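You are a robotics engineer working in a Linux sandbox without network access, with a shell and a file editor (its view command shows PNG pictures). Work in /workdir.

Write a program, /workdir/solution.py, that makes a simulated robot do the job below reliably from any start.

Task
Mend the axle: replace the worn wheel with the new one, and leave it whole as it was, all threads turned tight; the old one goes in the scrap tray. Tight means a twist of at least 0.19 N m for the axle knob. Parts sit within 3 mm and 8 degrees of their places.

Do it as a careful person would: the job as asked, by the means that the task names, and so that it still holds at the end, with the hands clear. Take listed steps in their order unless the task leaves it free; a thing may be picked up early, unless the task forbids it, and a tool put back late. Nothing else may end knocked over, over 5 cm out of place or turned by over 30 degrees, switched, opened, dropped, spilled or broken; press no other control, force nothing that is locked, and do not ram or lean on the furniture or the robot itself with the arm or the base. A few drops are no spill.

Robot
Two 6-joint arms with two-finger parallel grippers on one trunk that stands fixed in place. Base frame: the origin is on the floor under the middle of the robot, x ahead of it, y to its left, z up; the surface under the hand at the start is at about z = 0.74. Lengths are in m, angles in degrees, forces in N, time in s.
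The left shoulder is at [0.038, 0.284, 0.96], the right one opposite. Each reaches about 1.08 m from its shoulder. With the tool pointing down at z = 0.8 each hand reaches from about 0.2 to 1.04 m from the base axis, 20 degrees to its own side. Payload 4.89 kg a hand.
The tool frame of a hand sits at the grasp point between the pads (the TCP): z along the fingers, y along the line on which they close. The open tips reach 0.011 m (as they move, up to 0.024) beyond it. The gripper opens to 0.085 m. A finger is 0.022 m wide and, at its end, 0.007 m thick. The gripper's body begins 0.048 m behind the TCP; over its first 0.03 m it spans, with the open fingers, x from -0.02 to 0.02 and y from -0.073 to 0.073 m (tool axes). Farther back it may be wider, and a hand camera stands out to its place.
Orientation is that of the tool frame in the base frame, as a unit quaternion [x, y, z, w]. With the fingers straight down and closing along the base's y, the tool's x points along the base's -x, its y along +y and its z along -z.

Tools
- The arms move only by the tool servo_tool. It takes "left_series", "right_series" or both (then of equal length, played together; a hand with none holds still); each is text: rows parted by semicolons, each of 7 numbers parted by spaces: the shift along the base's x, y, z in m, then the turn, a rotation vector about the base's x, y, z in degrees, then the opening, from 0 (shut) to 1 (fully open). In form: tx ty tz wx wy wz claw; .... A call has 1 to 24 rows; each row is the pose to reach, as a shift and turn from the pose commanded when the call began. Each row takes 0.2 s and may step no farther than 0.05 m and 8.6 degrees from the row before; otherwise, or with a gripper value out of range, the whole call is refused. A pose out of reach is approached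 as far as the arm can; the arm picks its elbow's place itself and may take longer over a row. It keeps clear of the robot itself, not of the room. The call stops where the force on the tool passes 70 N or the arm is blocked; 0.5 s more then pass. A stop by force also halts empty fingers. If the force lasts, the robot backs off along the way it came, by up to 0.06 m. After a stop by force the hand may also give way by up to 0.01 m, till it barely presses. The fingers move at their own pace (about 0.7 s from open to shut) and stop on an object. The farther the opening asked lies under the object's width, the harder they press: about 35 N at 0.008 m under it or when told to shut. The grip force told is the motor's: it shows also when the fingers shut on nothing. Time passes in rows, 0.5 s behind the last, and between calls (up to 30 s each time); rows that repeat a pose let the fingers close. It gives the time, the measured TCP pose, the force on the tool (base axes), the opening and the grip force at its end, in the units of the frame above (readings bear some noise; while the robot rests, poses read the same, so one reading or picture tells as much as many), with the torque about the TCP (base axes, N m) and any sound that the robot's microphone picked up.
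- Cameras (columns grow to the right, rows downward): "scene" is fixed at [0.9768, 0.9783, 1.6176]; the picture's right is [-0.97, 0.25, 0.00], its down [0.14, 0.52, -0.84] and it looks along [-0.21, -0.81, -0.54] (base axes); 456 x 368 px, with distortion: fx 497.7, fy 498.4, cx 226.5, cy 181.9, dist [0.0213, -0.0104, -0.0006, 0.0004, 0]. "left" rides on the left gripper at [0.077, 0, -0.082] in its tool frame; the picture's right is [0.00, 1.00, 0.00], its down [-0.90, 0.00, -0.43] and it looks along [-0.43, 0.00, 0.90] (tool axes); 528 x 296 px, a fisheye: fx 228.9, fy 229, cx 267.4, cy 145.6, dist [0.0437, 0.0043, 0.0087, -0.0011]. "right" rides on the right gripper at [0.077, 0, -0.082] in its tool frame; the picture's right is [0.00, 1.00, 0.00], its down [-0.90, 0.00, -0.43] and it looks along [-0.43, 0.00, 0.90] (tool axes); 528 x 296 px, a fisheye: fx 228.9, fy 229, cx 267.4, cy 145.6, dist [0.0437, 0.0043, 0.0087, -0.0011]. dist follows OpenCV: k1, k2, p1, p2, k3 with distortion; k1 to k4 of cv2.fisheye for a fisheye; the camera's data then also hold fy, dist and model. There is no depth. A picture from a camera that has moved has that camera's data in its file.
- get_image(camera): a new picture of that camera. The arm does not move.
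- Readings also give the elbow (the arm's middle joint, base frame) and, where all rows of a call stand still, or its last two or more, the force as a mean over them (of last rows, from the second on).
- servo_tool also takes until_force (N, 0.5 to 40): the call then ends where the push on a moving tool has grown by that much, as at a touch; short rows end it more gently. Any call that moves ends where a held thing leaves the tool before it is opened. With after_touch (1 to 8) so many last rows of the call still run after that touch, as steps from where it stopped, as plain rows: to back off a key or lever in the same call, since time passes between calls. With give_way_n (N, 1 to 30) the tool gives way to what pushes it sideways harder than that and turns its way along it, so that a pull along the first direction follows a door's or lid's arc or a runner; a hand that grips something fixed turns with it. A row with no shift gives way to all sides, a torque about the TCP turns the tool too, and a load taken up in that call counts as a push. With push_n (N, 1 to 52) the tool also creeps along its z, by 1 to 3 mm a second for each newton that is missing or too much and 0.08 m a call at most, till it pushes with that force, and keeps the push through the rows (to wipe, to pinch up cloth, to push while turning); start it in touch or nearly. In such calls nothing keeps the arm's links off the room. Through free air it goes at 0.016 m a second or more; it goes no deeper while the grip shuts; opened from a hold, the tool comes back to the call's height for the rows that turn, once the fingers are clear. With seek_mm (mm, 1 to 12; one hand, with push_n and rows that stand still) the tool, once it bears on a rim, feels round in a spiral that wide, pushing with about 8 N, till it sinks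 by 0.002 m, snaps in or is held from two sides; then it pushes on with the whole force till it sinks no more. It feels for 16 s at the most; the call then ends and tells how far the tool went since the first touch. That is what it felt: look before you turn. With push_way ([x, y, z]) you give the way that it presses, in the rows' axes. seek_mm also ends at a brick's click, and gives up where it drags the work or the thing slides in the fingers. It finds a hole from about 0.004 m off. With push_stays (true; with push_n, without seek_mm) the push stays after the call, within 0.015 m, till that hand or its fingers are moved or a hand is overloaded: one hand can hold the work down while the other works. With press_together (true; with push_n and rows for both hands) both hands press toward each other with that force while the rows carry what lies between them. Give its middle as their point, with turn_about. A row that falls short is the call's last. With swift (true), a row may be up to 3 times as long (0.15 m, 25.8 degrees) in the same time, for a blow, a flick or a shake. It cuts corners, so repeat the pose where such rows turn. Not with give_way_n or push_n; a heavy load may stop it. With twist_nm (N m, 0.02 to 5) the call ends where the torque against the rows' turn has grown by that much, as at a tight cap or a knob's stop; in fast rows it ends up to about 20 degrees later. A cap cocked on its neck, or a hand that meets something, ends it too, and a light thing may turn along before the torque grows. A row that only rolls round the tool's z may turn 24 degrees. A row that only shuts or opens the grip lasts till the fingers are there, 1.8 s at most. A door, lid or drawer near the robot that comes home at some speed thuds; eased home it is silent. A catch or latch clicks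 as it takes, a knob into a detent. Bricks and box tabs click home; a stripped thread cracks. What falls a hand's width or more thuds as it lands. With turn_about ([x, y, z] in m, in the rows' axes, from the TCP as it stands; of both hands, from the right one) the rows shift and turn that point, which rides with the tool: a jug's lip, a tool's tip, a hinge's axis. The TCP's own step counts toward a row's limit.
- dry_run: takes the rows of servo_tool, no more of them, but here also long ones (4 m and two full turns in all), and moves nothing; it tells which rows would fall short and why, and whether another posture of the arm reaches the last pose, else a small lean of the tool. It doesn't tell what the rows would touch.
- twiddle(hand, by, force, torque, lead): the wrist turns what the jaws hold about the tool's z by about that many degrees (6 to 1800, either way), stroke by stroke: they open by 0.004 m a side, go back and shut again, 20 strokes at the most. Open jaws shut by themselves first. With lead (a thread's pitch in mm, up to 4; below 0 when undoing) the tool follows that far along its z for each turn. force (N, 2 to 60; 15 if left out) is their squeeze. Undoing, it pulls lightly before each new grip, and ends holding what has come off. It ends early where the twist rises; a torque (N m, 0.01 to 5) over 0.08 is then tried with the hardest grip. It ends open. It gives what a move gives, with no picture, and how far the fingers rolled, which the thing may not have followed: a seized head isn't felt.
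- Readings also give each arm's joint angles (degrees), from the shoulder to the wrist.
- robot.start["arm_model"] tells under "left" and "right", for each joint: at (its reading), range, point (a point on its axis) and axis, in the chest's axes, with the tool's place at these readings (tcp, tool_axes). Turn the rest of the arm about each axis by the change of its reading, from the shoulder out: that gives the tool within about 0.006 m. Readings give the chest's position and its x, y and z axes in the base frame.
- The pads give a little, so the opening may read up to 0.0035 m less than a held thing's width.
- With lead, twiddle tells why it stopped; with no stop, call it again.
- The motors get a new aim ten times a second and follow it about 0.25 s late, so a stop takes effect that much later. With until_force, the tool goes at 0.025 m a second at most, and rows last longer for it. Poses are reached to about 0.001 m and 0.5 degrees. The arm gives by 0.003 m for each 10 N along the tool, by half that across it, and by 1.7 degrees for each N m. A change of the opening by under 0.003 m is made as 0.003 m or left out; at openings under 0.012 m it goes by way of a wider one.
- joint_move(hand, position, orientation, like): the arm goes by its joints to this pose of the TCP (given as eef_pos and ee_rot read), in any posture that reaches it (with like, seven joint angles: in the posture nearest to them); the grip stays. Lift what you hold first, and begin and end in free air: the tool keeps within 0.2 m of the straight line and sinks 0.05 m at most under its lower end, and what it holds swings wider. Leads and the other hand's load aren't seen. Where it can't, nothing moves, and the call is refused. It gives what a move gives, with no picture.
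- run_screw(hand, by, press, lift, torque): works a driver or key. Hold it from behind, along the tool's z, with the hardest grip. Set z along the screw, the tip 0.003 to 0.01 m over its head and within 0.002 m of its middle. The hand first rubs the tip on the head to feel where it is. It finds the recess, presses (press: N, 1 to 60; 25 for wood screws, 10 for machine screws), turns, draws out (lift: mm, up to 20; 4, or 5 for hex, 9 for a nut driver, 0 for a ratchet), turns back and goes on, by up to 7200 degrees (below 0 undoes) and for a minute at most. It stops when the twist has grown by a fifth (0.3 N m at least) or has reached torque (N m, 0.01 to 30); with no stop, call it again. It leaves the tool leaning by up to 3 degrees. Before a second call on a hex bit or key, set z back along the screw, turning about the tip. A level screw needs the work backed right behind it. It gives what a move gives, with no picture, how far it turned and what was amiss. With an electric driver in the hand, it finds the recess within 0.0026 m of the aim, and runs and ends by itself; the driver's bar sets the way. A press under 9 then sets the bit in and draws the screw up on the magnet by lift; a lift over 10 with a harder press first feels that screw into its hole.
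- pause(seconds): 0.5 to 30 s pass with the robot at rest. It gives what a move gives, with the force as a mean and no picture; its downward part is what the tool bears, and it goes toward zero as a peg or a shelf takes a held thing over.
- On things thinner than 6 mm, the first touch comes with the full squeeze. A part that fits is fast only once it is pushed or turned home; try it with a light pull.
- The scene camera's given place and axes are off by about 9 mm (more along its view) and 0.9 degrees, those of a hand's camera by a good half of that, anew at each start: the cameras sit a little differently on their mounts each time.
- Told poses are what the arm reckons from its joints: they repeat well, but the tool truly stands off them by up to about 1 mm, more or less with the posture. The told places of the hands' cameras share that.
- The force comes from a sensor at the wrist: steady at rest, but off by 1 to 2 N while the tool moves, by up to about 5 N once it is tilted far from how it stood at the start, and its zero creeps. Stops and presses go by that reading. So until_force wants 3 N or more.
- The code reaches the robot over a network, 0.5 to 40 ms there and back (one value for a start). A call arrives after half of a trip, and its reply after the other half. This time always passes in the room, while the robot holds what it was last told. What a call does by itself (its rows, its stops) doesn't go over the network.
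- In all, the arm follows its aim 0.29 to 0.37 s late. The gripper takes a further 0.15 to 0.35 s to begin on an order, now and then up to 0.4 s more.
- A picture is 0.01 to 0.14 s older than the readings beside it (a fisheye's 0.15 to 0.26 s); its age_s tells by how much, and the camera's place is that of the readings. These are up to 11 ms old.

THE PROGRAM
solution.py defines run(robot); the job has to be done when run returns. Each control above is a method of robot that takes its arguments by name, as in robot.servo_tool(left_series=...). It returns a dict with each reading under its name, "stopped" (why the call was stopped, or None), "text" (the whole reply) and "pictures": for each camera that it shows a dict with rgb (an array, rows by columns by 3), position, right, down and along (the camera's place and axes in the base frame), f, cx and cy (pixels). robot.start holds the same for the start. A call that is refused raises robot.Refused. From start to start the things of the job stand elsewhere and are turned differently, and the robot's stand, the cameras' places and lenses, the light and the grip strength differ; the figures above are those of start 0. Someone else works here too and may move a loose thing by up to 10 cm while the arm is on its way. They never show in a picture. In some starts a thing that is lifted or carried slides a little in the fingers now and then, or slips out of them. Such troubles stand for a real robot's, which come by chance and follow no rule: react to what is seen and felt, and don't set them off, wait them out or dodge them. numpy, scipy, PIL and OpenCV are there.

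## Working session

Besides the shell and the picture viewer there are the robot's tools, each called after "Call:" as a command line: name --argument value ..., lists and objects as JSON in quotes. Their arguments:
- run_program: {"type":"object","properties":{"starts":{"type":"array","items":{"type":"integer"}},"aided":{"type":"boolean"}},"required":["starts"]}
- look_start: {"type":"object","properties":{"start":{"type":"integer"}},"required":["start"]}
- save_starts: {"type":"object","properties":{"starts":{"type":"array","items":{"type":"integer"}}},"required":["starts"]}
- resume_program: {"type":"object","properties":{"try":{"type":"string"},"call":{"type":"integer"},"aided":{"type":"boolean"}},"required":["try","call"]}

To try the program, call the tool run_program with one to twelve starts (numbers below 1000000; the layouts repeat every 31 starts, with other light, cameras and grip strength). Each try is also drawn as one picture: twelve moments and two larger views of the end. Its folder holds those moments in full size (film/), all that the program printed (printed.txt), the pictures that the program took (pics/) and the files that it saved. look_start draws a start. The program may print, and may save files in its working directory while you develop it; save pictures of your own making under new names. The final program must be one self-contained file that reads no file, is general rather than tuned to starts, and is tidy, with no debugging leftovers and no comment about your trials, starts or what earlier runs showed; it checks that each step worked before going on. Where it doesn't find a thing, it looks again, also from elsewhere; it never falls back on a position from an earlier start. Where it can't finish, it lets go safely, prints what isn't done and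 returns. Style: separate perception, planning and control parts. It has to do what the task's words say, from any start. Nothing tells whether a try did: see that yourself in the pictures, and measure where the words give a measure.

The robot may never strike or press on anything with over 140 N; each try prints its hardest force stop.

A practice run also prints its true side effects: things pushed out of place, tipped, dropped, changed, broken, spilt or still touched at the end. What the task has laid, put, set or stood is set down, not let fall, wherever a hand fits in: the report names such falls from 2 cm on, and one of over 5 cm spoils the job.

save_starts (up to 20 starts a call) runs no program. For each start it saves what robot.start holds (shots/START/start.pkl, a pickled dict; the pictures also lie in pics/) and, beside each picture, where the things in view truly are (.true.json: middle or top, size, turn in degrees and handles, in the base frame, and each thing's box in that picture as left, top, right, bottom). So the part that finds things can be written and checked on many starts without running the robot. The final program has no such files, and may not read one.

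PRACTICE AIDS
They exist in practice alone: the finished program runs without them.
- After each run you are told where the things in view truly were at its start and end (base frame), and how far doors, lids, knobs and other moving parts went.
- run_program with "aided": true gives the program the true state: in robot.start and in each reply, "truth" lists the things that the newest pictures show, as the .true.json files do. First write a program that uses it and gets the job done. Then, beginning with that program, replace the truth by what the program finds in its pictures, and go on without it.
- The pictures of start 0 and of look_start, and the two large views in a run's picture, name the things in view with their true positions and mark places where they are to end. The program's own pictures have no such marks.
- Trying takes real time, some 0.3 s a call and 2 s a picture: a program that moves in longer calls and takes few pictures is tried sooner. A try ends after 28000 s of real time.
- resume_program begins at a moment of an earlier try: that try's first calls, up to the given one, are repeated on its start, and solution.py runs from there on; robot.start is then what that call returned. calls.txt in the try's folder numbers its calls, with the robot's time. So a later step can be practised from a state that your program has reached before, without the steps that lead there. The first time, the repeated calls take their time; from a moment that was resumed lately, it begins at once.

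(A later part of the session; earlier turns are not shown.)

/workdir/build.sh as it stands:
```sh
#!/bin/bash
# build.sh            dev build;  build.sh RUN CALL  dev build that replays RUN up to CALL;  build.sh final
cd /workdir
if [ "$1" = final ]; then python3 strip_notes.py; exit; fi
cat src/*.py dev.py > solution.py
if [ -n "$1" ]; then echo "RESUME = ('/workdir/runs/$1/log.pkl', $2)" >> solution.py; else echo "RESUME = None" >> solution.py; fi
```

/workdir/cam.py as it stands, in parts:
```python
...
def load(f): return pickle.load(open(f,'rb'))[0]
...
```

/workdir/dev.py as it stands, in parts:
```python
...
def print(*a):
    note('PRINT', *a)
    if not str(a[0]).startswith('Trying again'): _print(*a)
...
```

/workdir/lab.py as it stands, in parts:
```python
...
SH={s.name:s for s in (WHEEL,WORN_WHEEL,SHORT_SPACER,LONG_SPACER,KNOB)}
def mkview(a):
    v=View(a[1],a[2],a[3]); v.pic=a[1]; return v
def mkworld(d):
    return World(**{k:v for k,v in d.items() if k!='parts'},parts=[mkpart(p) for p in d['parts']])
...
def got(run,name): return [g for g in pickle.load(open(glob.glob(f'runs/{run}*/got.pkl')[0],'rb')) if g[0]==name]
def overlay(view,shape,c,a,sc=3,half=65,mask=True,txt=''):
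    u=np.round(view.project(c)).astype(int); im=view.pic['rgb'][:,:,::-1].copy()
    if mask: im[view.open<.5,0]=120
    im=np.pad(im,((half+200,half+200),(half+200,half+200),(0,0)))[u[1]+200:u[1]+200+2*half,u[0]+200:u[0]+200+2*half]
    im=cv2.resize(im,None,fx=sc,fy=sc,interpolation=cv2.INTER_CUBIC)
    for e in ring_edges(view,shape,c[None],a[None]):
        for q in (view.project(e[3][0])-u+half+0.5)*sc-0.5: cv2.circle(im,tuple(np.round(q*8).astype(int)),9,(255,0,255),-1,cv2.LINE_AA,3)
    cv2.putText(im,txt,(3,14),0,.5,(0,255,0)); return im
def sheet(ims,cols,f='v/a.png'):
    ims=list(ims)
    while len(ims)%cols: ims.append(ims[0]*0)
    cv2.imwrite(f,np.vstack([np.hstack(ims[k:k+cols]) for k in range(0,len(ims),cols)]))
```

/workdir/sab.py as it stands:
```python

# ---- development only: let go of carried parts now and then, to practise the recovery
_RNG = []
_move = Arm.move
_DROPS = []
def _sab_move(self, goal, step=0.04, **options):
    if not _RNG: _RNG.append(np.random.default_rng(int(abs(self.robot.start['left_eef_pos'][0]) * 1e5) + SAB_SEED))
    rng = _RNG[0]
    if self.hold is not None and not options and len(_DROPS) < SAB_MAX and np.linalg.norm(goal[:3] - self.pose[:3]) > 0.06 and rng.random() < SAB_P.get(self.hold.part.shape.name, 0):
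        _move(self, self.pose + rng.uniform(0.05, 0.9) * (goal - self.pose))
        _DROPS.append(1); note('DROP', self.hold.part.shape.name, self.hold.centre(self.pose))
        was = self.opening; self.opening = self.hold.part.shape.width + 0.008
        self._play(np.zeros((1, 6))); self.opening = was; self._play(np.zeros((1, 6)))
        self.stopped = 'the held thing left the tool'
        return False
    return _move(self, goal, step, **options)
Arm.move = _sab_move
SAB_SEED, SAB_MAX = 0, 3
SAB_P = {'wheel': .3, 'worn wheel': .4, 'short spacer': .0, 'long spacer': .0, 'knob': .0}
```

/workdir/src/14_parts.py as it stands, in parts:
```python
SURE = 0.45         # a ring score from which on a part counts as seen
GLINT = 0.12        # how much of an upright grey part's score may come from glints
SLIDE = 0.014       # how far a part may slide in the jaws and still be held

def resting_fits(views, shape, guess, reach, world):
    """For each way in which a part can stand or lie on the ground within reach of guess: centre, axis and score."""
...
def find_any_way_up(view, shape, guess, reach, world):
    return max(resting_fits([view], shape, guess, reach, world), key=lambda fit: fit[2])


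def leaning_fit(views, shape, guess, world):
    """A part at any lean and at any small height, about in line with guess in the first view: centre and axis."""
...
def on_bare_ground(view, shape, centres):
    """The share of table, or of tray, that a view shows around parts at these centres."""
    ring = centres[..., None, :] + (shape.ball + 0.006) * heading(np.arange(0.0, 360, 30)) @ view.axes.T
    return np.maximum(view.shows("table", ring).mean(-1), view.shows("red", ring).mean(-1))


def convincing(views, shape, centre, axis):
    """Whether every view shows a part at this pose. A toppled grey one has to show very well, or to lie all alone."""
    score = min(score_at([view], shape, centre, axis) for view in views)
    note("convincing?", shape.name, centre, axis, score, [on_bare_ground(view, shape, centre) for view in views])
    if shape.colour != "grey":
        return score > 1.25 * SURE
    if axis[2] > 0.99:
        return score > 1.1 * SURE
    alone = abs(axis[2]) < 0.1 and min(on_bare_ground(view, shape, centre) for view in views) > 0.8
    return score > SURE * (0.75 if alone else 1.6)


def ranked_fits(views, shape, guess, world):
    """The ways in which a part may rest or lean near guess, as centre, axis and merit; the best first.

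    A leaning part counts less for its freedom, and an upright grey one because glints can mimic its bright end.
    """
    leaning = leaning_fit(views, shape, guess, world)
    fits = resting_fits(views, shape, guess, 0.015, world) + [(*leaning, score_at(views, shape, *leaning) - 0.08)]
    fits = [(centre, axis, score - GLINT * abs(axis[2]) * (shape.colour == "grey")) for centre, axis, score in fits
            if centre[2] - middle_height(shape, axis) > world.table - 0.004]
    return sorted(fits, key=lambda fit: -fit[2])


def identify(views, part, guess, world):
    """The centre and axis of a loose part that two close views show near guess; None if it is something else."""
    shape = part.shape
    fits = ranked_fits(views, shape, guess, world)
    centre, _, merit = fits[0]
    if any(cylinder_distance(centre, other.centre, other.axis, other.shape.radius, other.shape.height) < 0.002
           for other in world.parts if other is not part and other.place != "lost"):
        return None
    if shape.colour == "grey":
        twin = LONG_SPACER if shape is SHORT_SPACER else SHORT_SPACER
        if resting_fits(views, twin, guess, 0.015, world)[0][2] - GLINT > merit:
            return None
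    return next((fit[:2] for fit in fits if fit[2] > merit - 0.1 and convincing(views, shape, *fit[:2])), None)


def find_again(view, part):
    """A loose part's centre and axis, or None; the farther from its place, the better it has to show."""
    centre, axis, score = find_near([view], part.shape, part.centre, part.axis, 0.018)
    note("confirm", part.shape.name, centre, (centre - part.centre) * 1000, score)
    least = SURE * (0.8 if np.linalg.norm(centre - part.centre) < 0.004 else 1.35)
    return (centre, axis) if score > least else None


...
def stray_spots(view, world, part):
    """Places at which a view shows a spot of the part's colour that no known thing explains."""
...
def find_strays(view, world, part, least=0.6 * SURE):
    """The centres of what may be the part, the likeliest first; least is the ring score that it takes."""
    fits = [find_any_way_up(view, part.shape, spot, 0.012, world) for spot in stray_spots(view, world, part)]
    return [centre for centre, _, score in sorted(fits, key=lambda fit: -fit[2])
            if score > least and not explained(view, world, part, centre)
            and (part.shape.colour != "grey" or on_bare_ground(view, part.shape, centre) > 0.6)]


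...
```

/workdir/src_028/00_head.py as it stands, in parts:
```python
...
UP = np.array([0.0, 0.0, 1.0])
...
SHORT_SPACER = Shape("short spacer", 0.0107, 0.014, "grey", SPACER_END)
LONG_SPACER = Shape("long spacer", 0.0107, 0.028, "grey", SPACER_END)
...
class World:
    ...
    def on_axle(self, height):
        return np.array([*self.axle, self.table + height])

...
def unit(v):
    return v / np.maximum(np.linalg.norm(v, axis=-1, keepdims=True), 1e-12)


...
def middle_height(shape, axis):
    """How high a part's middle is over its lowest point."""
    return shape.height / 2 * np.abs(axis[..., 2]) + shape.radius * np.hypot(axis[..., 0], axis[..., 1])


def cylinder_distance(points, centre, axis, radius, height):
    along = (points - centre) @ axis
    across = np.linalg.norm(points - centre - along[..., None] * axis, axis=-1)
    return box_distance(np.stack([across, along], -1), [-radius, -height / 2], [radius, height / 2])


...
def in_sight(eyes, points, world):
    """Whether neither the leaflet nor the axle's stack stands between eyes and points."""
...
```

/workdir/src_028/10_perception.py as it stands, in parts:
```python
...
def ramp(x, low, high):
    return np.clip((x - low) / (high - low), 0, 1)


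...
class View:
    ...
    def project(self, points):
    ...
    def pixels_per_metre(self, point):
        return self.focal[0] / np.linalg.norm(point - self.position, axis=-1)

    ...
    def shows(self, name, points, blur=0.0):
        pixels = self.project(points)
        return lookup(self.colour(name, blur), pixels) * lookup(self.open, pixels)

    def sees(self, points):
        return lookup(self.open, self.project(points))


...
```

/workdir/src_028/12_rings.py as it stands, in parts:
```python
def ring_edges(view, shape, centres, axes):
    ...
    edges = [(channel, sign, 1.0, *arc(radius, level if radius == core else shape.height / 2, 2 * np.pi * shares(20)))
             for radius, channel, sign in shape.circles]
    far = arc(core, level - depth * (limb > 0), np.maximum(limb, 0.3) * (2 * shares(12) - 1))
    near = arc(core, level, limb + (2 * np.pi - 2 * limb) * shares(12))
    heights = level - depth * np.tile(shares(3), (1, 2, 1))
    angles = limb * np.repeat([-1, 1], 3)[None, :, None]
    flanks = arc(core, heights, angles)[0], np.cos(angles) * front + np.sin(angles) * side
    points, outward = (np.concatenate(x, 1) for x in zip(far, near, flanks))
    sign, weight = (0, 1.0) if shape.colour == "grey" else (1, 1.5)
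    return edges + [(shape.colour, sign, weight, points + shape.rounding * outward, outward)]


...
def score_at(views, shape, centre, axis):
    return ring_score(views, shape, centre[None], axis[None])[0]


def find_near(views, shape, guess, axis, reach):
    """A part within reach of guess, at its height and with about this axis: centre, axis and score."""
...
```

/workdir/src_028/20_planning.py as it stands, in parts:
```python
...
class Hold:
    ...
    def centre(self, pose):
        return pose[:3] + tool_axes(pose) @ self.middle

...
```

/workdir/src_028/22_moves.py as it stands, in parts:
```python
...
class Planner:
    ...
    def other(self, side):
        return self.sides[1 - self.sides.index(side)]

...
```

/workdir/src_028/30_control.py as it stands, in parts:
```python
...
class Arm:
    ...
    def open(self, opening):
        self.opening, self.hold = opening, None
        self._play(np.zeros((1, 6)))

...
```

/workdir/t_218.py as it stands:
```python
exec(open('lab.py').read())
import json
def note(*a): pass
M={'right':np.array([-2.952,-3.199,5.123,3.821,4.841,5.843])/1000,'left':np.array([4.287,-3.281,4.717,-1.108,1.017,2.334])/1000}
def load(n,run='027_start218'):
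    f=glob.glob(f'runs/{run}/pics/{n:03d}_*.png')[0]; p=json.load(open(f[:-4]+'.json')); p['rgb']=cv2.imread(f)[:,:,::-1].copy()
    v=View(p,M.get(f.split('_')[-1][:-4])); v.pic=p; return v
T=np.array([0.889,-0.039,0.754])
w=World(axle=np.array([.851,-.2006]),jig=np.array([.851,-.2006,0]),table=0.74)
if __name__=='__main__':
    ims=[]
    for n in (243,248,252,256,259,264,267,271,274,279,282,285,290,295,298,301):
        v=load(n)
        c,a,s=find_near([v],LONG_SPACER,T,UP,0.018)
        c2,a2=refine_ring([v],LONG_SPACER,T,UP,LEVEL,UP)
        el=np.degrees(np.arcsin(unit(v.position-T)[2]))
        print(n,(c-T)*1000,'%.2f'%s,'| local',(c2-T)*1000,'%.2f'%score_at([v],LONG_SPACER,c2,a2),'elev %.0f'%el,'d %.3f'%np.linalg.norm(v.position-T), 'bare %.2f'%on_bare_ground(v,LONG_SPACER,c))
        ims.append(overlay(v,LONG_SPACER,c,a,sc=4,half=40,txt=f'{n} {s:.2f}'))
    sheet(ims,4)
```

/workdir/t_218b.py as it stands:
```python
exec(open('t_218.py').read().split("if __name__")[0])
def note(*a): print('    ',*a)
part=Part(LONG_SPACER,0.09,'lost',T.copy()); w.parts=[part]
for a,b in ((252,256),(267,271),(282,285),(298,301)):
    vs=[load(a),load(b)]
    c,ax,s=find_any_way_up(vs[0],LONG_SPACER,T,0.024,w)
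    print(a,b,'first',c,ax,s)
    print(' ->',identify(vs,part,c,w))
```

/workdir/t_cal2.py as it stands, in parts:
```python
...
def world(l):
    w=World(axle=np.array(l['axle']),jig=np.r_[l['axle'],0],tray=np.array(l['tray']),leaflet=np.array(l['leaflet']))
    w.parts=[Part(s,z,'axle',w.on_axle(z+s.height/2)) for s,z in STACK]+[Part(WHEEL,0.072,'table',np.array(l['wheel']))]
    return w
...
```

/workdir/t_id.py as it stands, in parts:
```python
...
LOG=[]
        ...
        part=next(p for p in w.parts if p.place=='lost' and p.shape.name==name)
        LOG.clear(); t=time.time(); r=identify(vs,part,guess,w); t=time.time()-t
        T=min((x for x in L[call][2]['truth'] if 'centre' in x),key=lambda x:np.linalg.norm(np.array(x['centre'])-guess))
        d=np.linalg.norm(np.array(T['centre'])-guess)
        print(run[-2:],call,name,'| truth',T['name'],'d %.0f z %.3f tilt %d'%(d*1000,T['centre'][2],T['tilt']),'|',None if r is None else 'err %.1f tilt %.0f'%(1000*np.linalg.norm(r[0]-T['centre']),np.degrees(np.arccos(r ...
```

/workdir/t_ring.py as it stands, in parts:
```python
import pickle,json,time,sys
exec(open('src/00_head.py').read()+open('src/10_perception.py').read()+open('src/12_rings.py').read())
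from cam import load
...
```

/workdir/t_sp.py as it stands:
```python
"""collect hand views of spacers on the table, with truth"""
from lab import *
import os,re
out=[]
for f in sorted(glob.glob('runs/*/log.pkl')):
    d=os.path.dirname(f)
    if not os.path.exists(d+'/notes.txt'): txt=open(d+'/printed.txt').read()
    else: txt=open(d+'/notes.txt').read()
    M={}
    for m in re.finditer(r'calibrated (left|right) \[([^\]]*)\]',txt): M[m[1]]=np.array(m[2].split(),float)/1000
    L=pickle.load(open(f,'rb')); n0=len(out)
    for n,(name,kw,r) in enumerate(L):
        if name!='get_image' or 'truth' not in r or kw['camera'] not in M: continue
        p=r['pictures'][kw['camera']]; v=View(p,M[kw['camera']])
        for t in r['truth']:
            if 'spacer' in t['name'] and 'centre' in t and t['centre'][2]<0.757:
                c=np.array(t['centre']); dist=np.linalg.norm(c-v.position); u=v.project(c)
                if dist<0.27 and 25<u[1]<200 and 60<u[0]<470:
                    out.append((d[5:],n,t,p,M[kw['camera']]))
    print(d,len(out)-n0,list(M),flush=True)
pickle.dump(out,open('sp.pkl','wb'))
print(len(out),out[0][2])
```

```bash
cd /workdir && python3 rp.py 029_start130 029_start132 029_start134 029_start127 2>&1 | tail -4; cat > t_str.py <<'E'
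"""would the search find upright spacers in the recorded lookouts?"""
from lab import *
def note(*a): pass
import lab; lab.note=note
ims=[]; tot=[]
for run in sys.argv[1:]:
    seen=set()
    for h,call,args,res in pickle.load(open(f'runs/{run}/got.pkl','rb')):
        if h!='find_strays' or call<100 or not args[0][1].get('model')=='fisheye': continue
        v=mkview(args[0]); w=mkworld(args[1]); key=tuple(np.round(np.r_[v.position,v.axes[:,2]],2))
        if key in seen: continue
        seen.add(key)
        for p in w.parts:
            if p.shape.colour=='grey' and p.place=='table' and p.upright:
                c=p.centre.copy(); u=v.project(c); d=np.linalg.norm(c-v.position)
                if not(v.sees(c)>0.9 and 12<u[1]<215 and d<0.47 and in_sight(v.position,c,w)): continue
                p.place='lost'; r=find_strays(v,w,p); sp=stray_spots(v,w,p); p.place='table'
                k=[i for i,x in enumerate(r) if np.linalg.norm(x-c)<0.012]; ks=[i for i,x in enumerate(sp) if np.linalg.norm(x-c)<0.018]
                s=find_near([v],p.shape,c,UP,0.004)[2]
                tot.append(k[0] if k else -1)
                if not k or k[0]>0:
                    print(run[-3:],call,p.shape.name,'d %.2f'%d,'rank',k,'spot',ks,'score %.2f bare %.2f'%(s,on_bare_ground(v,p.shape,c)),'grey %.2f'%v.shows('grey',c,min(0.7*p.shape.ball*v.pixels_per_metre(w.on_axle(0)),12)),flush=True)
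                    ims.append(overlay(v,p.shape,c,UP,sc=3,half=35,txt=f'{run[-3:]} {call}'))
print(len(tot),np.unique(tot,return_counts=True)); sheet(ims[:32],8)
E
time python3 t_str.py 029_start130 029_start132 029_start134 029_start127 018_start90 018_start85
```

```text
029_start130 288
029_start132 312
029_start134 302
029_start127 477
130 197 short spacer d 0.44 rank [1] spot [0] score 0.71 bare 1.00 grey 0.47
132 357 short spacer d 0.44 rank [1] spot [1] score 0.66 bare 1.00 grey 0.28
134 181 short spacer d 0.37 rank [] spot [0] score 0.57 bare 0.80 grey 0.82
134 241 short spacer d 0.32 rank [] spot [0] score 0.52 bare 0.74 grey 0.72
134 248 short spacer d 0.38 rank [] spot [0] score 0.52 bare 0.72 grey 0.87
134 401 short spacer d 0.31 rank [] spot [0] score 0.51 bare 0.74 grey 0.76
134 409 short spacer d 0.38 rank [] spot [0] score 0.49 bare 0.74 grey 0.87
127 532 short spacer d 0.43 rank [1] spot [1] score 0.84 bare 0.89 grey 0.69
t90 286 short spacer d 0.42 rank [] spot [] score 0.04 bare 1.00 grey 0.00
t85 147 short spacer d 0.42 rank [] spot [] score 0.90 bare 0.19 grey 0.63
40 (array([-1,  0,  1]), array([ 7, 30,  3]))
real	0m33.234s
user	0m32.512s
sys	0m0.692s
```

View /workdir/v/a.png

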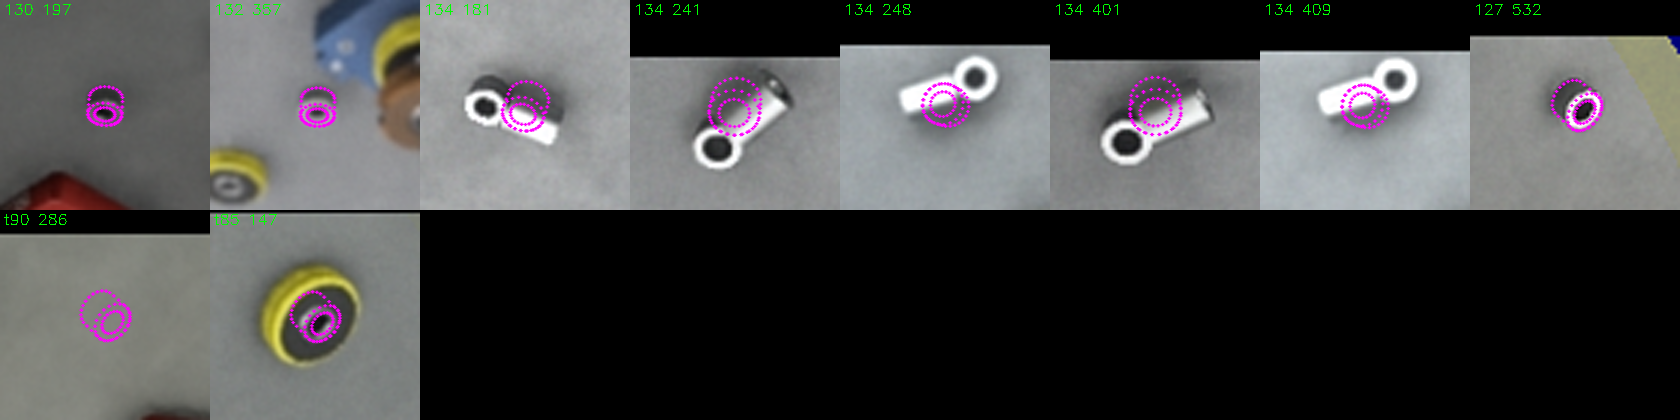

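```bash
cd /workdir && cat > t_ly.py <<'E'
from lab import *
def note(*a): pass
import lab; lab.note=note
ims=[]
for run in sys.argv[1:]:
    L=pickle.load(open(f'runs/{run}/log.pkl','rb')); k=0
    for h,call,args,res in pickle.load(open(f'runs/{run}/got.pkl','rb')):
        T=[x for x in L[call][2].get('truth',[]) if x['name']=='long spacer' and x['tilt']>45 and 'centre' in x]
        if not T: continue
        c=np.array(T[0]['centre'])
        if h=='identify' and np.linalg.norm(args[2][:2]-c[:2])<0.035 and k<5:
            vs=[mkview(a) for a in args[0]]; w=mkworld(args[3]); f=ranked_fits(vs,LONG_SPACER,args[2],w); f=[x for x in f if abs(x[1][2])<.1][0]; k+=1
            for v in vs: ims.append(overlay(v,LONG_SPACER,f[0],f[1],sc=3,half=35,txt='%s %d %.2f e%.0f %s'%(run[-3:],call,score_at([v],LONG_SPACER,*f[:2]),1000*np.linalg.norm(f[0]-c),'N' if res is None else 'Y')))
        if h=='find_near' and args[1]=='long spacer' and args[4]==0.018 and np.linalg.norm(args[2][:2]-c[:2])<0.035:
            v=mkview(args[0][0]); ims.append(overlay(v,LONG_SPACER,res[0],res[1],sc=3,half=35,txt='conf %d %.2f d%.0f e%.0f'%(call,res[2],1000*np.linalg.norm(res[0]-args[2]),1000*np.linalg.norm(res[0]-c))))
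sheet(ims[:40],8); print(len(ims))
E
python3 t_ly.py 029_start127 029_start132 029_start130 029_start134
```

```text
31
```

View /workdir/v/a.png

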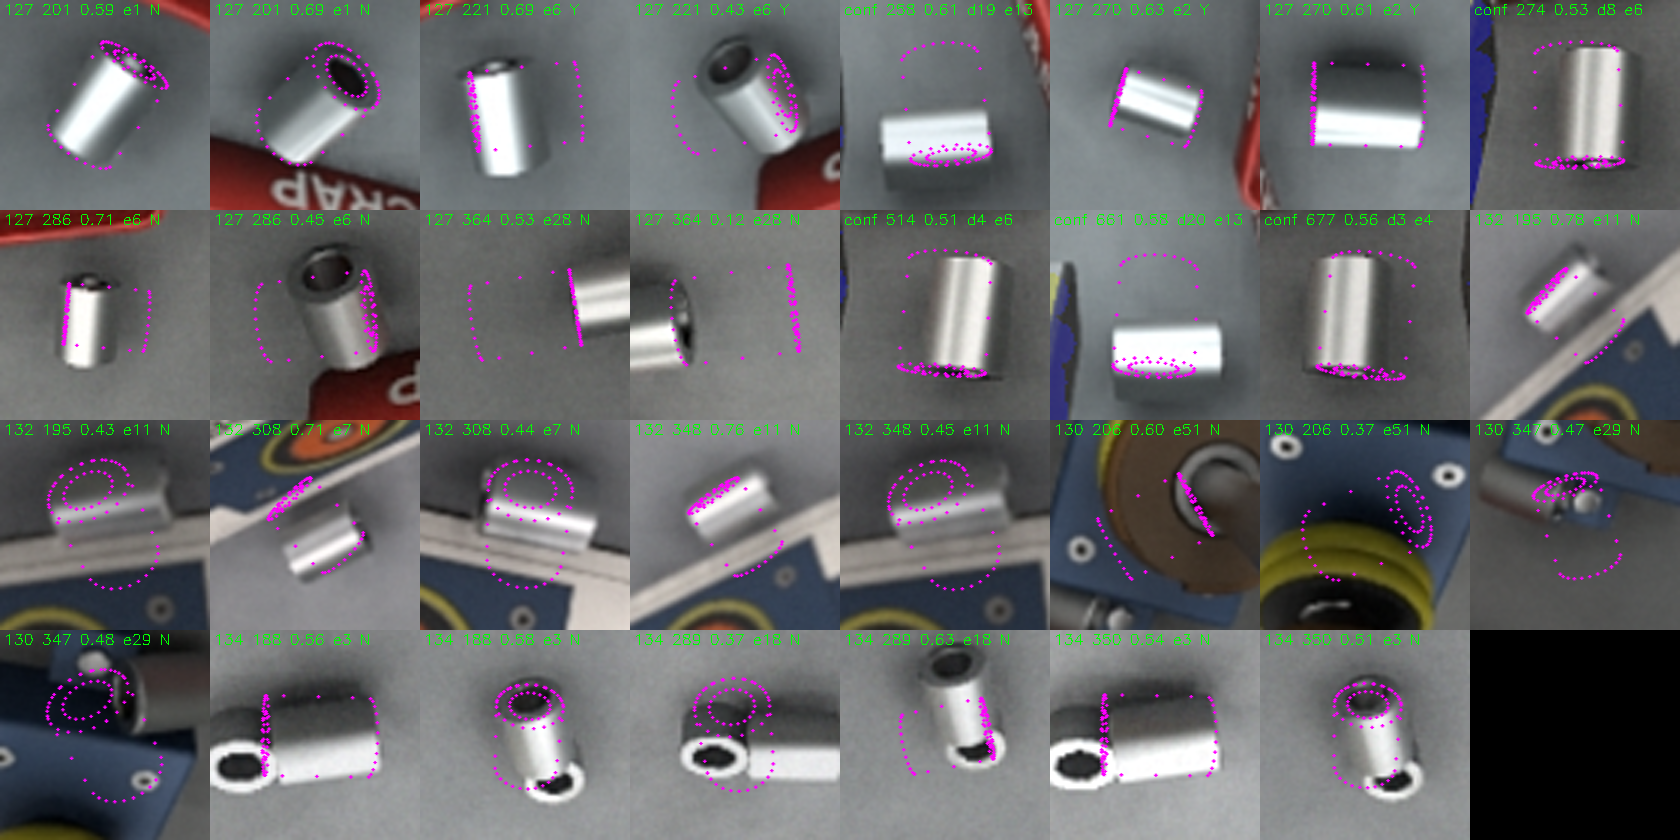

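```bash
cd /workdir && python3 - <<'E'
p='src/12_rings.py'; s=open(p).read()
s=s.replace('''    sign, weight = (0, 1.0) if shape.colour == "grey" else (1, 1.5)
    return edges + [(shape.colour, sign, weight, points + shape.rounding * outward, outward)]
''','''    if shape.colour != "grey":
        return edges + [(shape.colour, 1, 1.5, points + shape.rounding * outward, outward)]
    # On its side, a spacer's end is dull and its bore shows only from that end; its flank glints instead.
    lying = ramp(np.abs(axes[:, 0, 2]), 0.5, 0.25)
    edge_on = ramp((unit(sight) * axes).sum(-1)[:, 0], 0.5, 0.2)
    bore, end = ((*edge[:2], 1 - fading, *edge[3:]) for edge, fading in zip(edges, (lying * edge_on, lying)))
    return [bore, end, ("grey", 0, 1.0, points, outward), ("grey", 1, 1.5 * lying, *glint(shape, centres, axes, sight))]


def glint(shape, centres, axes, sight):
    """Points round the band in which a lying spacer's flank mirrors the light from above, and the ways out of it."""
    side = unit(np.cross(axes, unit(sight) + UP + [1e-7, 2e-7, 0]))
    angles = np.radians(np.r_[np.repeat([-30, 30], 5), np.tile([-20, -7, 7, 20], 2)])[:, None]
    along = np.r_[np.tile(np.linspace(-0.4, 0.4, 5), 2), np.repeat([-0.5, 0.5], 4)][:, None]
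    points = (centres + shape.height * along * axes
              + shape.radius * (np.cos(angles) * np.cross(side, axes) + np.sin(angles) * side))
    ways = np.where(np.abs(along) < 0.5, np.sign(angles) * np.cross(axes, sight), np.sign(along) * axes)
    return points, unit(np.cross(sight, np.cross(ways, sight)))
''')
open(p,'w').write(s)
E
python3 t_ly.py 029_start127 029_start132 029_start130 029_start134
```

```text
31
```

View /workdir/v/a.png

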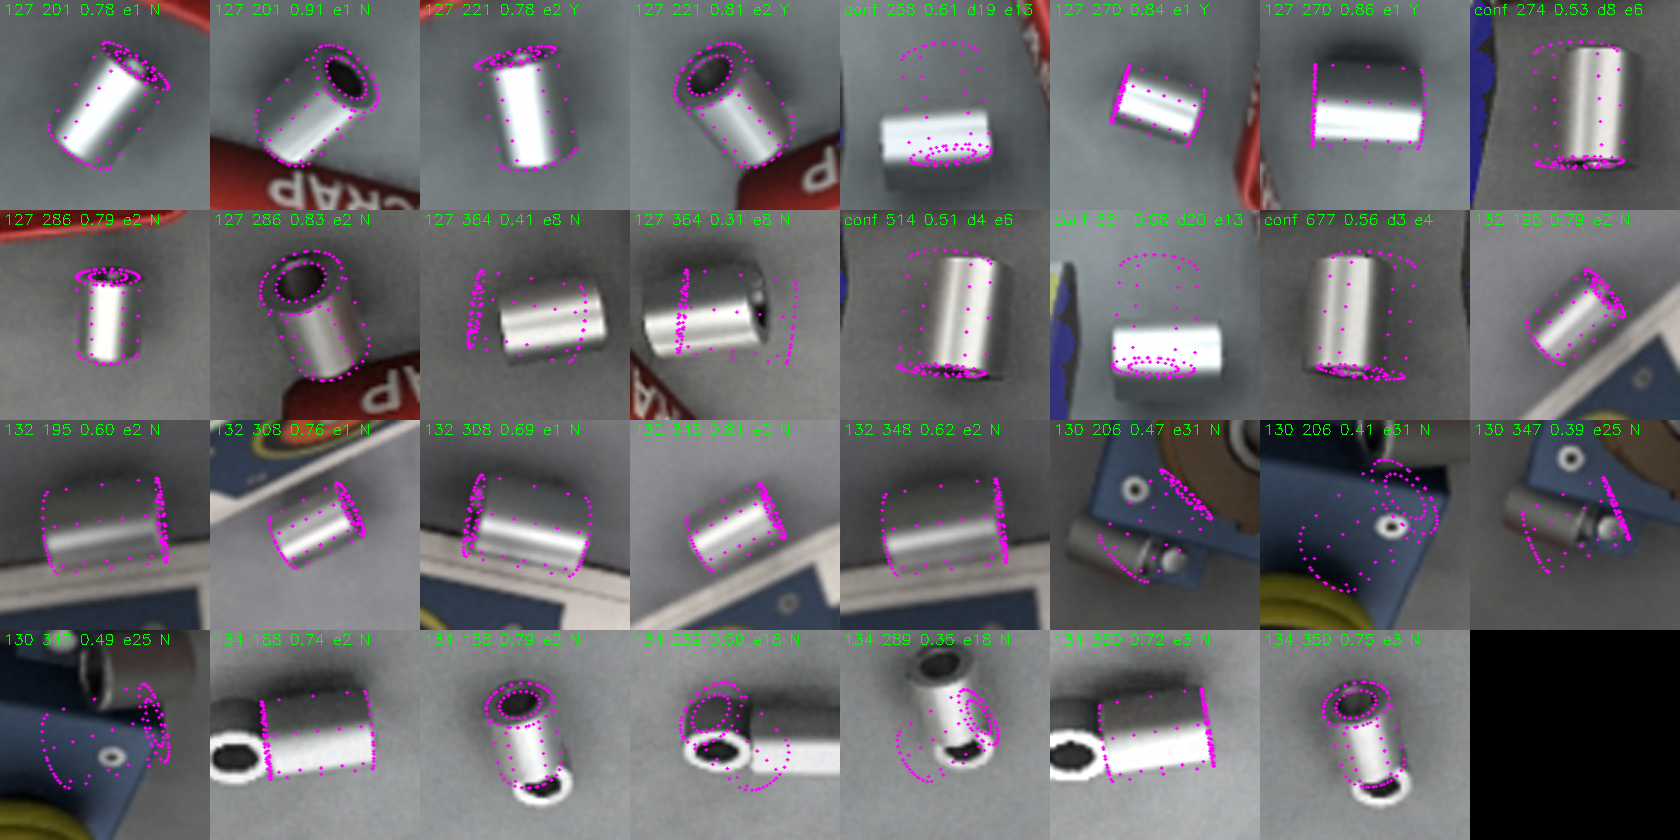

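```bash
cd /workdir && python3 t_sp.py > /dev/null; cat > t_sp4.py <<'E'
"""all recorded spacer inspections again: ranked fits with the present model"""
from lab import *
def note(*a): pass
import lab; lab.note=note; lab.GLINT=0
for run in sys.argv[1:]:
    L=pickle.load(open(f'runs/{run}/log.pkl','rb')); seen=[]
    for h,call,args,res in pickle.load(open(f'runs/{run}/got.pkl','rb')):
        if h=='find_any_way_up' and isinstance(args[0],list) and len(args[0])==2: vs,name,guess,w=args[0],args[1],args[2],args[4]
        elif h=='identify': vs,name,guess,w=args[0],args[1]['shape'],args[2],args[3]
        else: continue
        if 'spacer' not in name or sum(np.linalg.norm(guess-g)<0.01 for g in seen)>1: continue
        seen.append(guess); vs=[mkview(a) for a in vs]; w=mkworld(w); sh=SH[name]
        guess,_,s1=find_any_way_up(vs[0],sh,guess,0.024,w)
        f=ranked_fits(vs,sh,guess,w); tw=resting_fits(vs,LONG_SPACER if sh is SHORT_SPACER else SHORT_SPACER,guess,0.015,w)
        T=min((x for x in L[call][2]['truth'] if 'centre' in x),key=lambda x:np.linalg.norm(np.array(x['centre'])-f[0][0]))
        d=np.linalg.norm(np.array(T['centre'])-f[0][0])
        print('TRUE ' if T['name']==name and d<0.03 else 'twin ' if 'spacer' in T['name'] and d<.03 else 'hub  ' if d<.03 else 'false',run[-3:],call,name[:5],'tilt %d d %.0f s1 %.2f|'%(T['tilt'],d*1000,s1),
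              ' '.join('%.0f:%.2f/%.2f'%(np.degrees(np.arccos(min(x[1][2],1))),x[2],min(score_at([v],sh,*x[:2]) for v in vs)) for x in f[:2]),'bare %.1f'%min(on_bare_ground(v,sh,f[0][0]) for v in vs),'twin %.2f %.2f'%(tw[0][2],tw[1][2]),flush=True)
E
(python3 t_sp4.py 029_start127 029_start130 018_start85 016_start68 > v/s1.txt 2>&1 &); python3 t_sp4.py 029_start132 029_start134 018_start90 019_start100 > v/s2.txt 2>&1; sleep 45; cat v/s1.txt v/s2.txt | sort | grep -v '^false'; echo; cat v/s1.txt v/s2.txt | grep -c '^false';  cat v/s1.txt v/s2.txt | grep '^false' | awk '{split($11,a,"/"); print a[2], $0}' | sort -r | head -8
```

```text
    T=min((x for x in L[call][2]['truth'] if 'centre' in x),key=lambda x:np.linalg.norm(np.array(x['centre'])-f[0][0]))
  File "/workdir/t_sp4.py", line 15, in <module>
TRUE  127 145 short tilt 0 d 1 s1 0.92| 0:0.83/0.74 21:0.77/0.75 bare 1.0 twin 0.45 0.43
TRUE  127 201 long  tilt 90 d 1 s1 0.76| 90:0.85/0.78 88:0.76/0.78 bare 0.7 twin 0.45 0.65
TRUE  127 221 long  tilt 90 d 2 s1 0.77| 90:0.80/0.78 89:0.73/0.79 bare 0.8 twin 0.42 0.64
TRUE  127 270 long  tilt 90 d 1 s1 0.84| 90:0.85/0.84 89:0.79/0.85 bare 1.0 twin 0.54 0.64
TRUE  127 364 long  tilt 90 d 1 s1 0.83| 90:0.84/0.83 86:0.57/0.52 bare 0.8 twin 0.53 0.61
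TRUE  127 557 long  tilt 90 d 1 s1 0.50| 90:0.78/0.76 64:0.38/0.40 bare 1.0 twin 0.47 0.65
TRUE  127 611 long  tilt 90 d 1 s1 0.84| 90:0.85/0.84 88:0.77/0.83 bare 0.8 twin 0.54 0.65
TRUE  127 657 long  tilt 90 d 1 s1 0.88| 90:0.86/0.86 90:0.79/0.86 bare 1.0 twin 0.57 0.68
TRUE  127 673 long  tilt 90 d 1 s1 0.84| 90:0.85/0.84 89:0.78/0.85 bare 1.0 twin 0.52 0.63
TRUE  132 154 short tilt 0 d 1 s1 0.93| 0:0.86/0.80 4:0.80/0.81 bare 0.8 twin 0.62 0.47
TRUE  132 195 long  tilt 90 d 2 s1 0.77| 90:0.69/0.60 83:0.61/0.59 bare 0.6 twin 0.47 0.57
TRUE  132 308 long  tilt 90 d 1 s1 0.75| 90:0.73/0.69 38:0.60/0.58 bare 0.6 twin 0.48 0.58
TRUE  134 188 long  tilt 90 d 2 s1 0.76| 90:0.81/0.75 81:0.68/0.71 bare 0.8 twin 0.58 0.68
TRUE  134 289 long  tilt 90 d 2 s1 0.78| 90:0.78/0.74 88:0.68/0.76 bare 0.8 twin 0.50 0.67
Traceback (most recent call last):
ValueError: min() iterable argument is empty
hub   127 207 long  tilt 0 d 9 s1 0.50| 0:0.62/0.37 90:0.60/0.59 bare 0.2 twin 0.71 0.60
hub   127 431 long  tilt 0 d 9 s1 0.77| 90:0.65/0.62 0:0.62/0.47 bare 0.3 twin 0.77 0.74
hub   127 492 long  tilt 0 d 13 s1 0.72| 32:0.63/0.68 0:0.62/0.51 bare 0.5 twin 0.77 0.76
hub   130 257 long  tilt 0 d 13 s1 0.87| 0:0.66/0.44 90:0.61/0.61 bare 0.5 twin 0.78 0.74
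hub   130 390 long  tilt 0 d 8 s1 0.85| 90:0.68/0.62 48:0.51/0.43 bare 0.6 twin 0.77 0.77
hub   132 366 long  tilt 0 d 20 s1 0.40| 90:0.46/0.22 43:0.40/0.24 bare 0.1 twin 0.36 0.39
hub   134 216 long  tilt 0 d 7 s1 0.79| 0:0.61/0.38 90:0.60/0.55 bare 0.3 twin 0.77 0.73
hub   134 235 long  tilt 0 d 7 s1 0.87| 90:0.62/0.60 0:0.61/0.41 bare 0.4 twin 0.75 0.70
hub   t85 122 short tilt 0 d 4 s1 0.88| 0:0.91/0.90 90:0.65/0.62 bare 0.3 twin 0.83 0.61
hub   t85 247 short tilt 0 d 3 s1 0.89| 1:0.82/0.90 0:0.67/0.46 bare 0.2 twin 0.50 0.62
twin  127 465 long  tilt 0 d 6 s1 0.80| 0:0.48/0.17 90:0.44/0.44 bare 1.0 twin 0.91 0.66
twin  130 186 long  tilt 0 d 10 s1 0.89| 0:0.49/0.09 90:0.46/0.42 bare 1.0 twin 0.94 0.73
twin  130 212 long  tilt 0 d 10 s1 0.82| 0:0.45/0.09 90:0.36/0.26 bare 1.0 twin 0.85 0.61
twin  130 327 long  tilt 0 d 10 s1 0.88| 0:0.49/0.12 90:0.46/0.41 bare 1.0 twin 0.94 0.69
twin  132 224 long  tilt 0 d 14 s1 0.84| 90:0.49/0.41 18:0.49/0.31 bare 0.7 twin 0.90 0.68

39
0.50 false 127 442 long  tilt 0 d 54 s1 0.46| 56:0.52/0.50 0:0.41/0.40 bare 0.7 twin 0.41 0.40
0.49 false t85 431 short tilt 0 d 69 s1 0.55| 39:0.50/0.49 90:0.46/0.39 bare 0.5 twin 0.36 0.42
0.47 false 127 387 long  tilt 0 d 179 s1 0.51| 41:0.52/0.47 0:0.47/0.44 bare 0.5 twin 0.42 0.43
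0.46 false 127 600 long  tilt 0 d 441 s1 0.55| 90:0.50/0.46 32:0.43/0.25 bare 0.2 twin 0.37 0.47
0.45 false t85 445 short tilt 0 d 66 s1 0.45| 55:0.44/0.45 90:0.39/0.36 bare 0.5 twin 0.28 0.42
0.44 false 127 353 long  tilt 0 d 441 s1 0.55| 90:0.49/0.44 33:0.43/0.23 bare 0.1 twin 0.36 0.49
0.40 false 130 206 long  tilt 113 d 30 s1 0.57| 90:0.47/0.40 74:0.47/0.52 bare 0.5 twin 0.41 0.54
0.36 false t85 344 short tilt 0 d 471 s1 0.32| 53:0.35/0.36 90:0.35/0.31 bare 0.5 twin 0.24 0.30
```

```bash
cd /workdir && python3 t_sp3.py > v/s3.txt; python3 - <<'E'
import numpy as np,re
R={}
for l in open('/workdir/v/s3.txt'):
    t=l.split(); n=[float(x) for x in re.findall(r'-?\d+\.\d+',l)]
    if min(float(t[5]),float(t[6]))<33: continue
    R.setdefault((t[1],int(t[3])>45),[]).append(n)
for k,v in R.items():
    v=np.array(v); own=v[:,1 if k[1] else 0]; oth=v[:,0 if k[1] else 1]; mn=v[:,3 if k[1] else 2]
    print(k,len(v),'own',np.percentile(own,[0,50]).round(2),'min',np.percentile(mn,[0,10,50]).round(2),'own-other',np.percentile(own-oth,[0,10,50]).round(2),'own-twin',np.percentile(own-v[:,4:6].max(1),[0,10,50]).round(2),'twin min-view max',v[:,6:8].max(0))
E
grep start85 v/s3.txt | cut -c1-130
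```

```text
('short', False) 31 own [0.7  0.86] min [0.53 0.64 0.8 ] own-other [0.16 0.19 0.26] own-twin [0.03 0.28 0.43] twin min-view max [0.33 0.72]
('long', False) 13 own [0.66 0.87] min [0.58 0.62 0.85] own-other [0.26 0.28 0.36] own-twin [0.19 0.21 0.31] twin min-view max [0.45 0.57]
('short', True) 8 own [0.68 0.7 ] min [0.56 0.57 0.63] own-other [-0.16 -0.15  0.14] own-twin [0.18 0.19 0.26] twin min-view max [0.44 0.48]
('long', True) 27 own [0.52 0.76] min [0.49 0.58 0.72] own-other [0.01 0.18 0.38] own-twin [-0.13  0.04  0.14] twin min-view max [0.51 0.68]
start85 short tilt 90 el 40 36 | own joint up 0.54 lie 0.74 min 0.51 0.70 | rival joint up 0.32 lie 0.45 min 0.28 0.41
start85 short tilt 90 el 40 40 | own joint up 0.58 lie 0.68 min 0.50 0.58 | rival joint up 0.32 lie 0.45 min 0.14 0.43
start85 short tilt 90 el 40 40 | own joint up 0.59 lie 0.69 min 0.52 0.56 | rival joint up 0.32 lie 0.42 min 0.15 0.38
start85 short tilt 90 el 41 36 | own joint up 0.50 lie 0.70 min 0.48 0.64 | rival joint up 0.28 lie 0.42 min 0.13 0.37
start85 short tilt 90 el 40 36 | own joint up 0.48 lie 0.68 min 0.43 0.62 | rival joint up 0.32 lie 0.39 min 0.29 0.36
start85 short tilt 90 el 39 40 | own joint up 0.52 lie 0.69 min 0.51 0.58 | rival joint up 0.30 lie 0.44 min 0.30 0.41
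```

```bash
cd /workdir && python3 - <<'E'
p='src/14_parts.py'; s=open(p).read()
a=s.index('def convincing'); b=s.index('def find_again')
s=s[:a]+'''def identify(views, part, guess, world):
    """The centre and axis of a loose part that two close views show near guess; None if it is something else."""
    shape = part.shape
    leaning = leaning_fit(views, shape, guess, world)
    fits = resting_fits(views, shape, guess, 0.015, world) + [(*leaning, score_at(views, shape, *leaning) - 0.08)]
    fits = [fit for fit in fits if fit[0][2] - middle_height(shape, fit[1]) > world.table - 0.004]
    centre, axis, score = max(fits, key=lambda fit: fit[2])
    poorest = min(score_at([view], shape, centre, axis) for view in views)
    note("identify", shape.name, centre, axis, score, poorest)
    others = [other for other in world.parts if other is not part and other.place != "lost"]
    if (score < 1.25 * SURE or poorest < 0.9 * SURE
            or any(cylinder_distance(centre, p.centre, p.axis, p.shape.radius, p.shape.height) < 0.002 for p in others)):
        return None
    twin = {SHORT_SPACER: LONG_SPACER, LONG_SPACER: SHORT_SPACER}.get(shape)
    if twin is not None and any(fit[2] > score for fit in resting_fits(views, twin, guess, 0.015, world)):
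        return None
    return centre, axis


'''+s[b:]
s=s.replace('''GLINT = 0.12        # how much of an upright grey part's score may come from glints
''','')
open(p,'w').write(s)
p='t_id.py'; s=open(p).read()
s=s.replace("""' '.join('%.0f:%.2f/%.1f'%(np.degrees(np.arccos(min(a[3][2],1))),a[4],min(a[5])) for a in LOG)""","""' '.join('%.0f:%.2f/%.2f'%(np.degrees(np.arccos(min(a[3][2],1))),a[4],a[5]) for a in LOG)""")
s=s.replace("        LOG.clear();","        if not any('centre' in x for x in L[call][2]['truth']): continue\n        if h=='identify': guess=find_any_way_up(vs[0],part.shape,guess,0.024,w)[0]\n        LOG.clear();")
open(p,'w').write(s)
E
python3 t_218b.py | grep -E -- '->|identify'
(python3 t_id.py 0 019_start100 019_start101 019_start109 019_start114 019_start116 019_start122 019_start93 019_start94 019_start95 019_start96 029_start130 029_start132 029_start134 > v/id1.txt 2>&1 &) ; python3 t_id.py 0 016_start63 016_start65 016_start68 016_start69 016_start72 016_start73 017_start83 018_start85 018_start88 018_start90 018_start92 029_start127 > v/id2.txt 2>&1; sleep 40; cat > t_idsum.py <<'E'
import re,sys
ok=0;rej=0
for l in open('v/id1.txt').readlines()+open('v/id2.txt').readlines():
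    m=re.match(r'(\S+) (\d+) (.*) \| truth (.*) d (\d+) z (\S+) tilt (\d+) \| (.*) \| (.*)',l)
    if not m: print(l.strip()); continue
    same=m[4].endswith(m[3]) and (m[3]!='wheel' or m[4]=='wheel') and int(m[5])<45
    if m[8]!='None' and same and float(m[8].split()[1])<3: ok+=1
    elif m[8]=='None' and not same: rej+=1
    else: print(l.strip())
print(ok,'right',rej,'rightly rejected')
E
python3 t_idsum.py; pgrep -f t_id.py
```

```text
     identify long spacer [ 0.8895 -0.0403  0.754 ] [0. 0. 1.] 0.7517640992708706 0.5827700804822837
 -> (array([ 0.8895, -0.0403,  0.754 ]), array([0., 0., 1.]))
     identify long spacer [ 0.8895 -0.0399  0.754 ] [0. 0. 1.] 0.7434166787961224 0.6972632504136987
 -> (array([ 0.8895, -0.0399,  0.754 ]), array([0., 0., 1.]))
     identify long spacer [ 0.8894 -0.0401  0.754 ] [0. 0. 1.] 0.745323499847366 0.7004069450230954
 -> (array([ 0.8894, -0.0401,  0.754 ]), array([0., 0., 1.]))
     identify long spacer [ 0.8882 -0.0412  0.754 ] [0. 0. 1.] 0.6608365914298963 0.6250840240003747
 -> (array([ 0.8882, -0.0412,  0.754 ]), array([0., 0., 1.]))
30 206 long spacer | truth long spacer d 30 z 0.755 tilt 113 | None | 90:0.47/0.40
30 347 long spacer | truth long spacer d 30 z 0.755 tilt 113 | None | 44:0.49/0.36
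34 188 long spacer | truth long spacer d 2 z 0.750 tilt 90 | None | 90:0.81/0.75
34 224 long spacer | truth long spacer d 37 z 0.750 tilt 90 | None | 0:0.29/0.04
34 289 long spacer | truth long spacer d 1 z 0.750 tilt 90 | None | 90:0.78/0.74
34 350 long spacer | truth long spacer d 2 z 0.750 tilt 90 | None | 90:0.75/0.70
85 106 wheel | truth wheel d 2 z 0.749 tilt 0 | None | 0:0.79/0.76
85 256 wheel | truth wheel d 24 z 0.749 tilt 0 | None | 0:0.83/0.80
85 471 short spacer | truth short spacer d 3 z 0.750 tilt 90 | err 4.8 tilt 90 | 90:0.80/0.78
85 488 short spacer | truth short spacer d 7 z 0.750 tilt 90 | err 4.8 tilt 90 | 90:0.73/0.66
85 515 short spacer | truth short spacer d 7 z 0.750 tilt 90 | err 4.6 tilt 90 | 90:0.73/0.68
85 532 short spacer | truth short spacer d 7 z 0.750 tilt 90 | err 4.4 tilt 90 | 90:0.68/0.57
85 542 short spacer | truth short spacer d 6 z 0.750 tilt 90 | err 4.4 tilt 90 | 90:0.71/0.60
85 559 short spacer | truth short spacer d 7 z 0.750 tilt 90 | err 4.4 tilt 90 | 90:0.69/0.58
88 240 wheel | truth wheel d 1 z 0.749 tilt 0 | None | 0:0.81/0.80
87 right 63 rightly rejected
```

```bash
cd /workdir; python3 mock.py 0 3 | cut -c1-60; ./build.sh && cat sab.py >> solution.py && cat >> solution.py <<'E'
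SAB_MAX = 2
SAB_P = {'wheel': .1, 'worn wheel': .1, 'short spacer': .5, 'long spacer': .5, 'knob': .0}
E
```

```text
0 ok 409 12s moved moved moved
1 ok 191 3s
2 ok 324 8s slip moved
```

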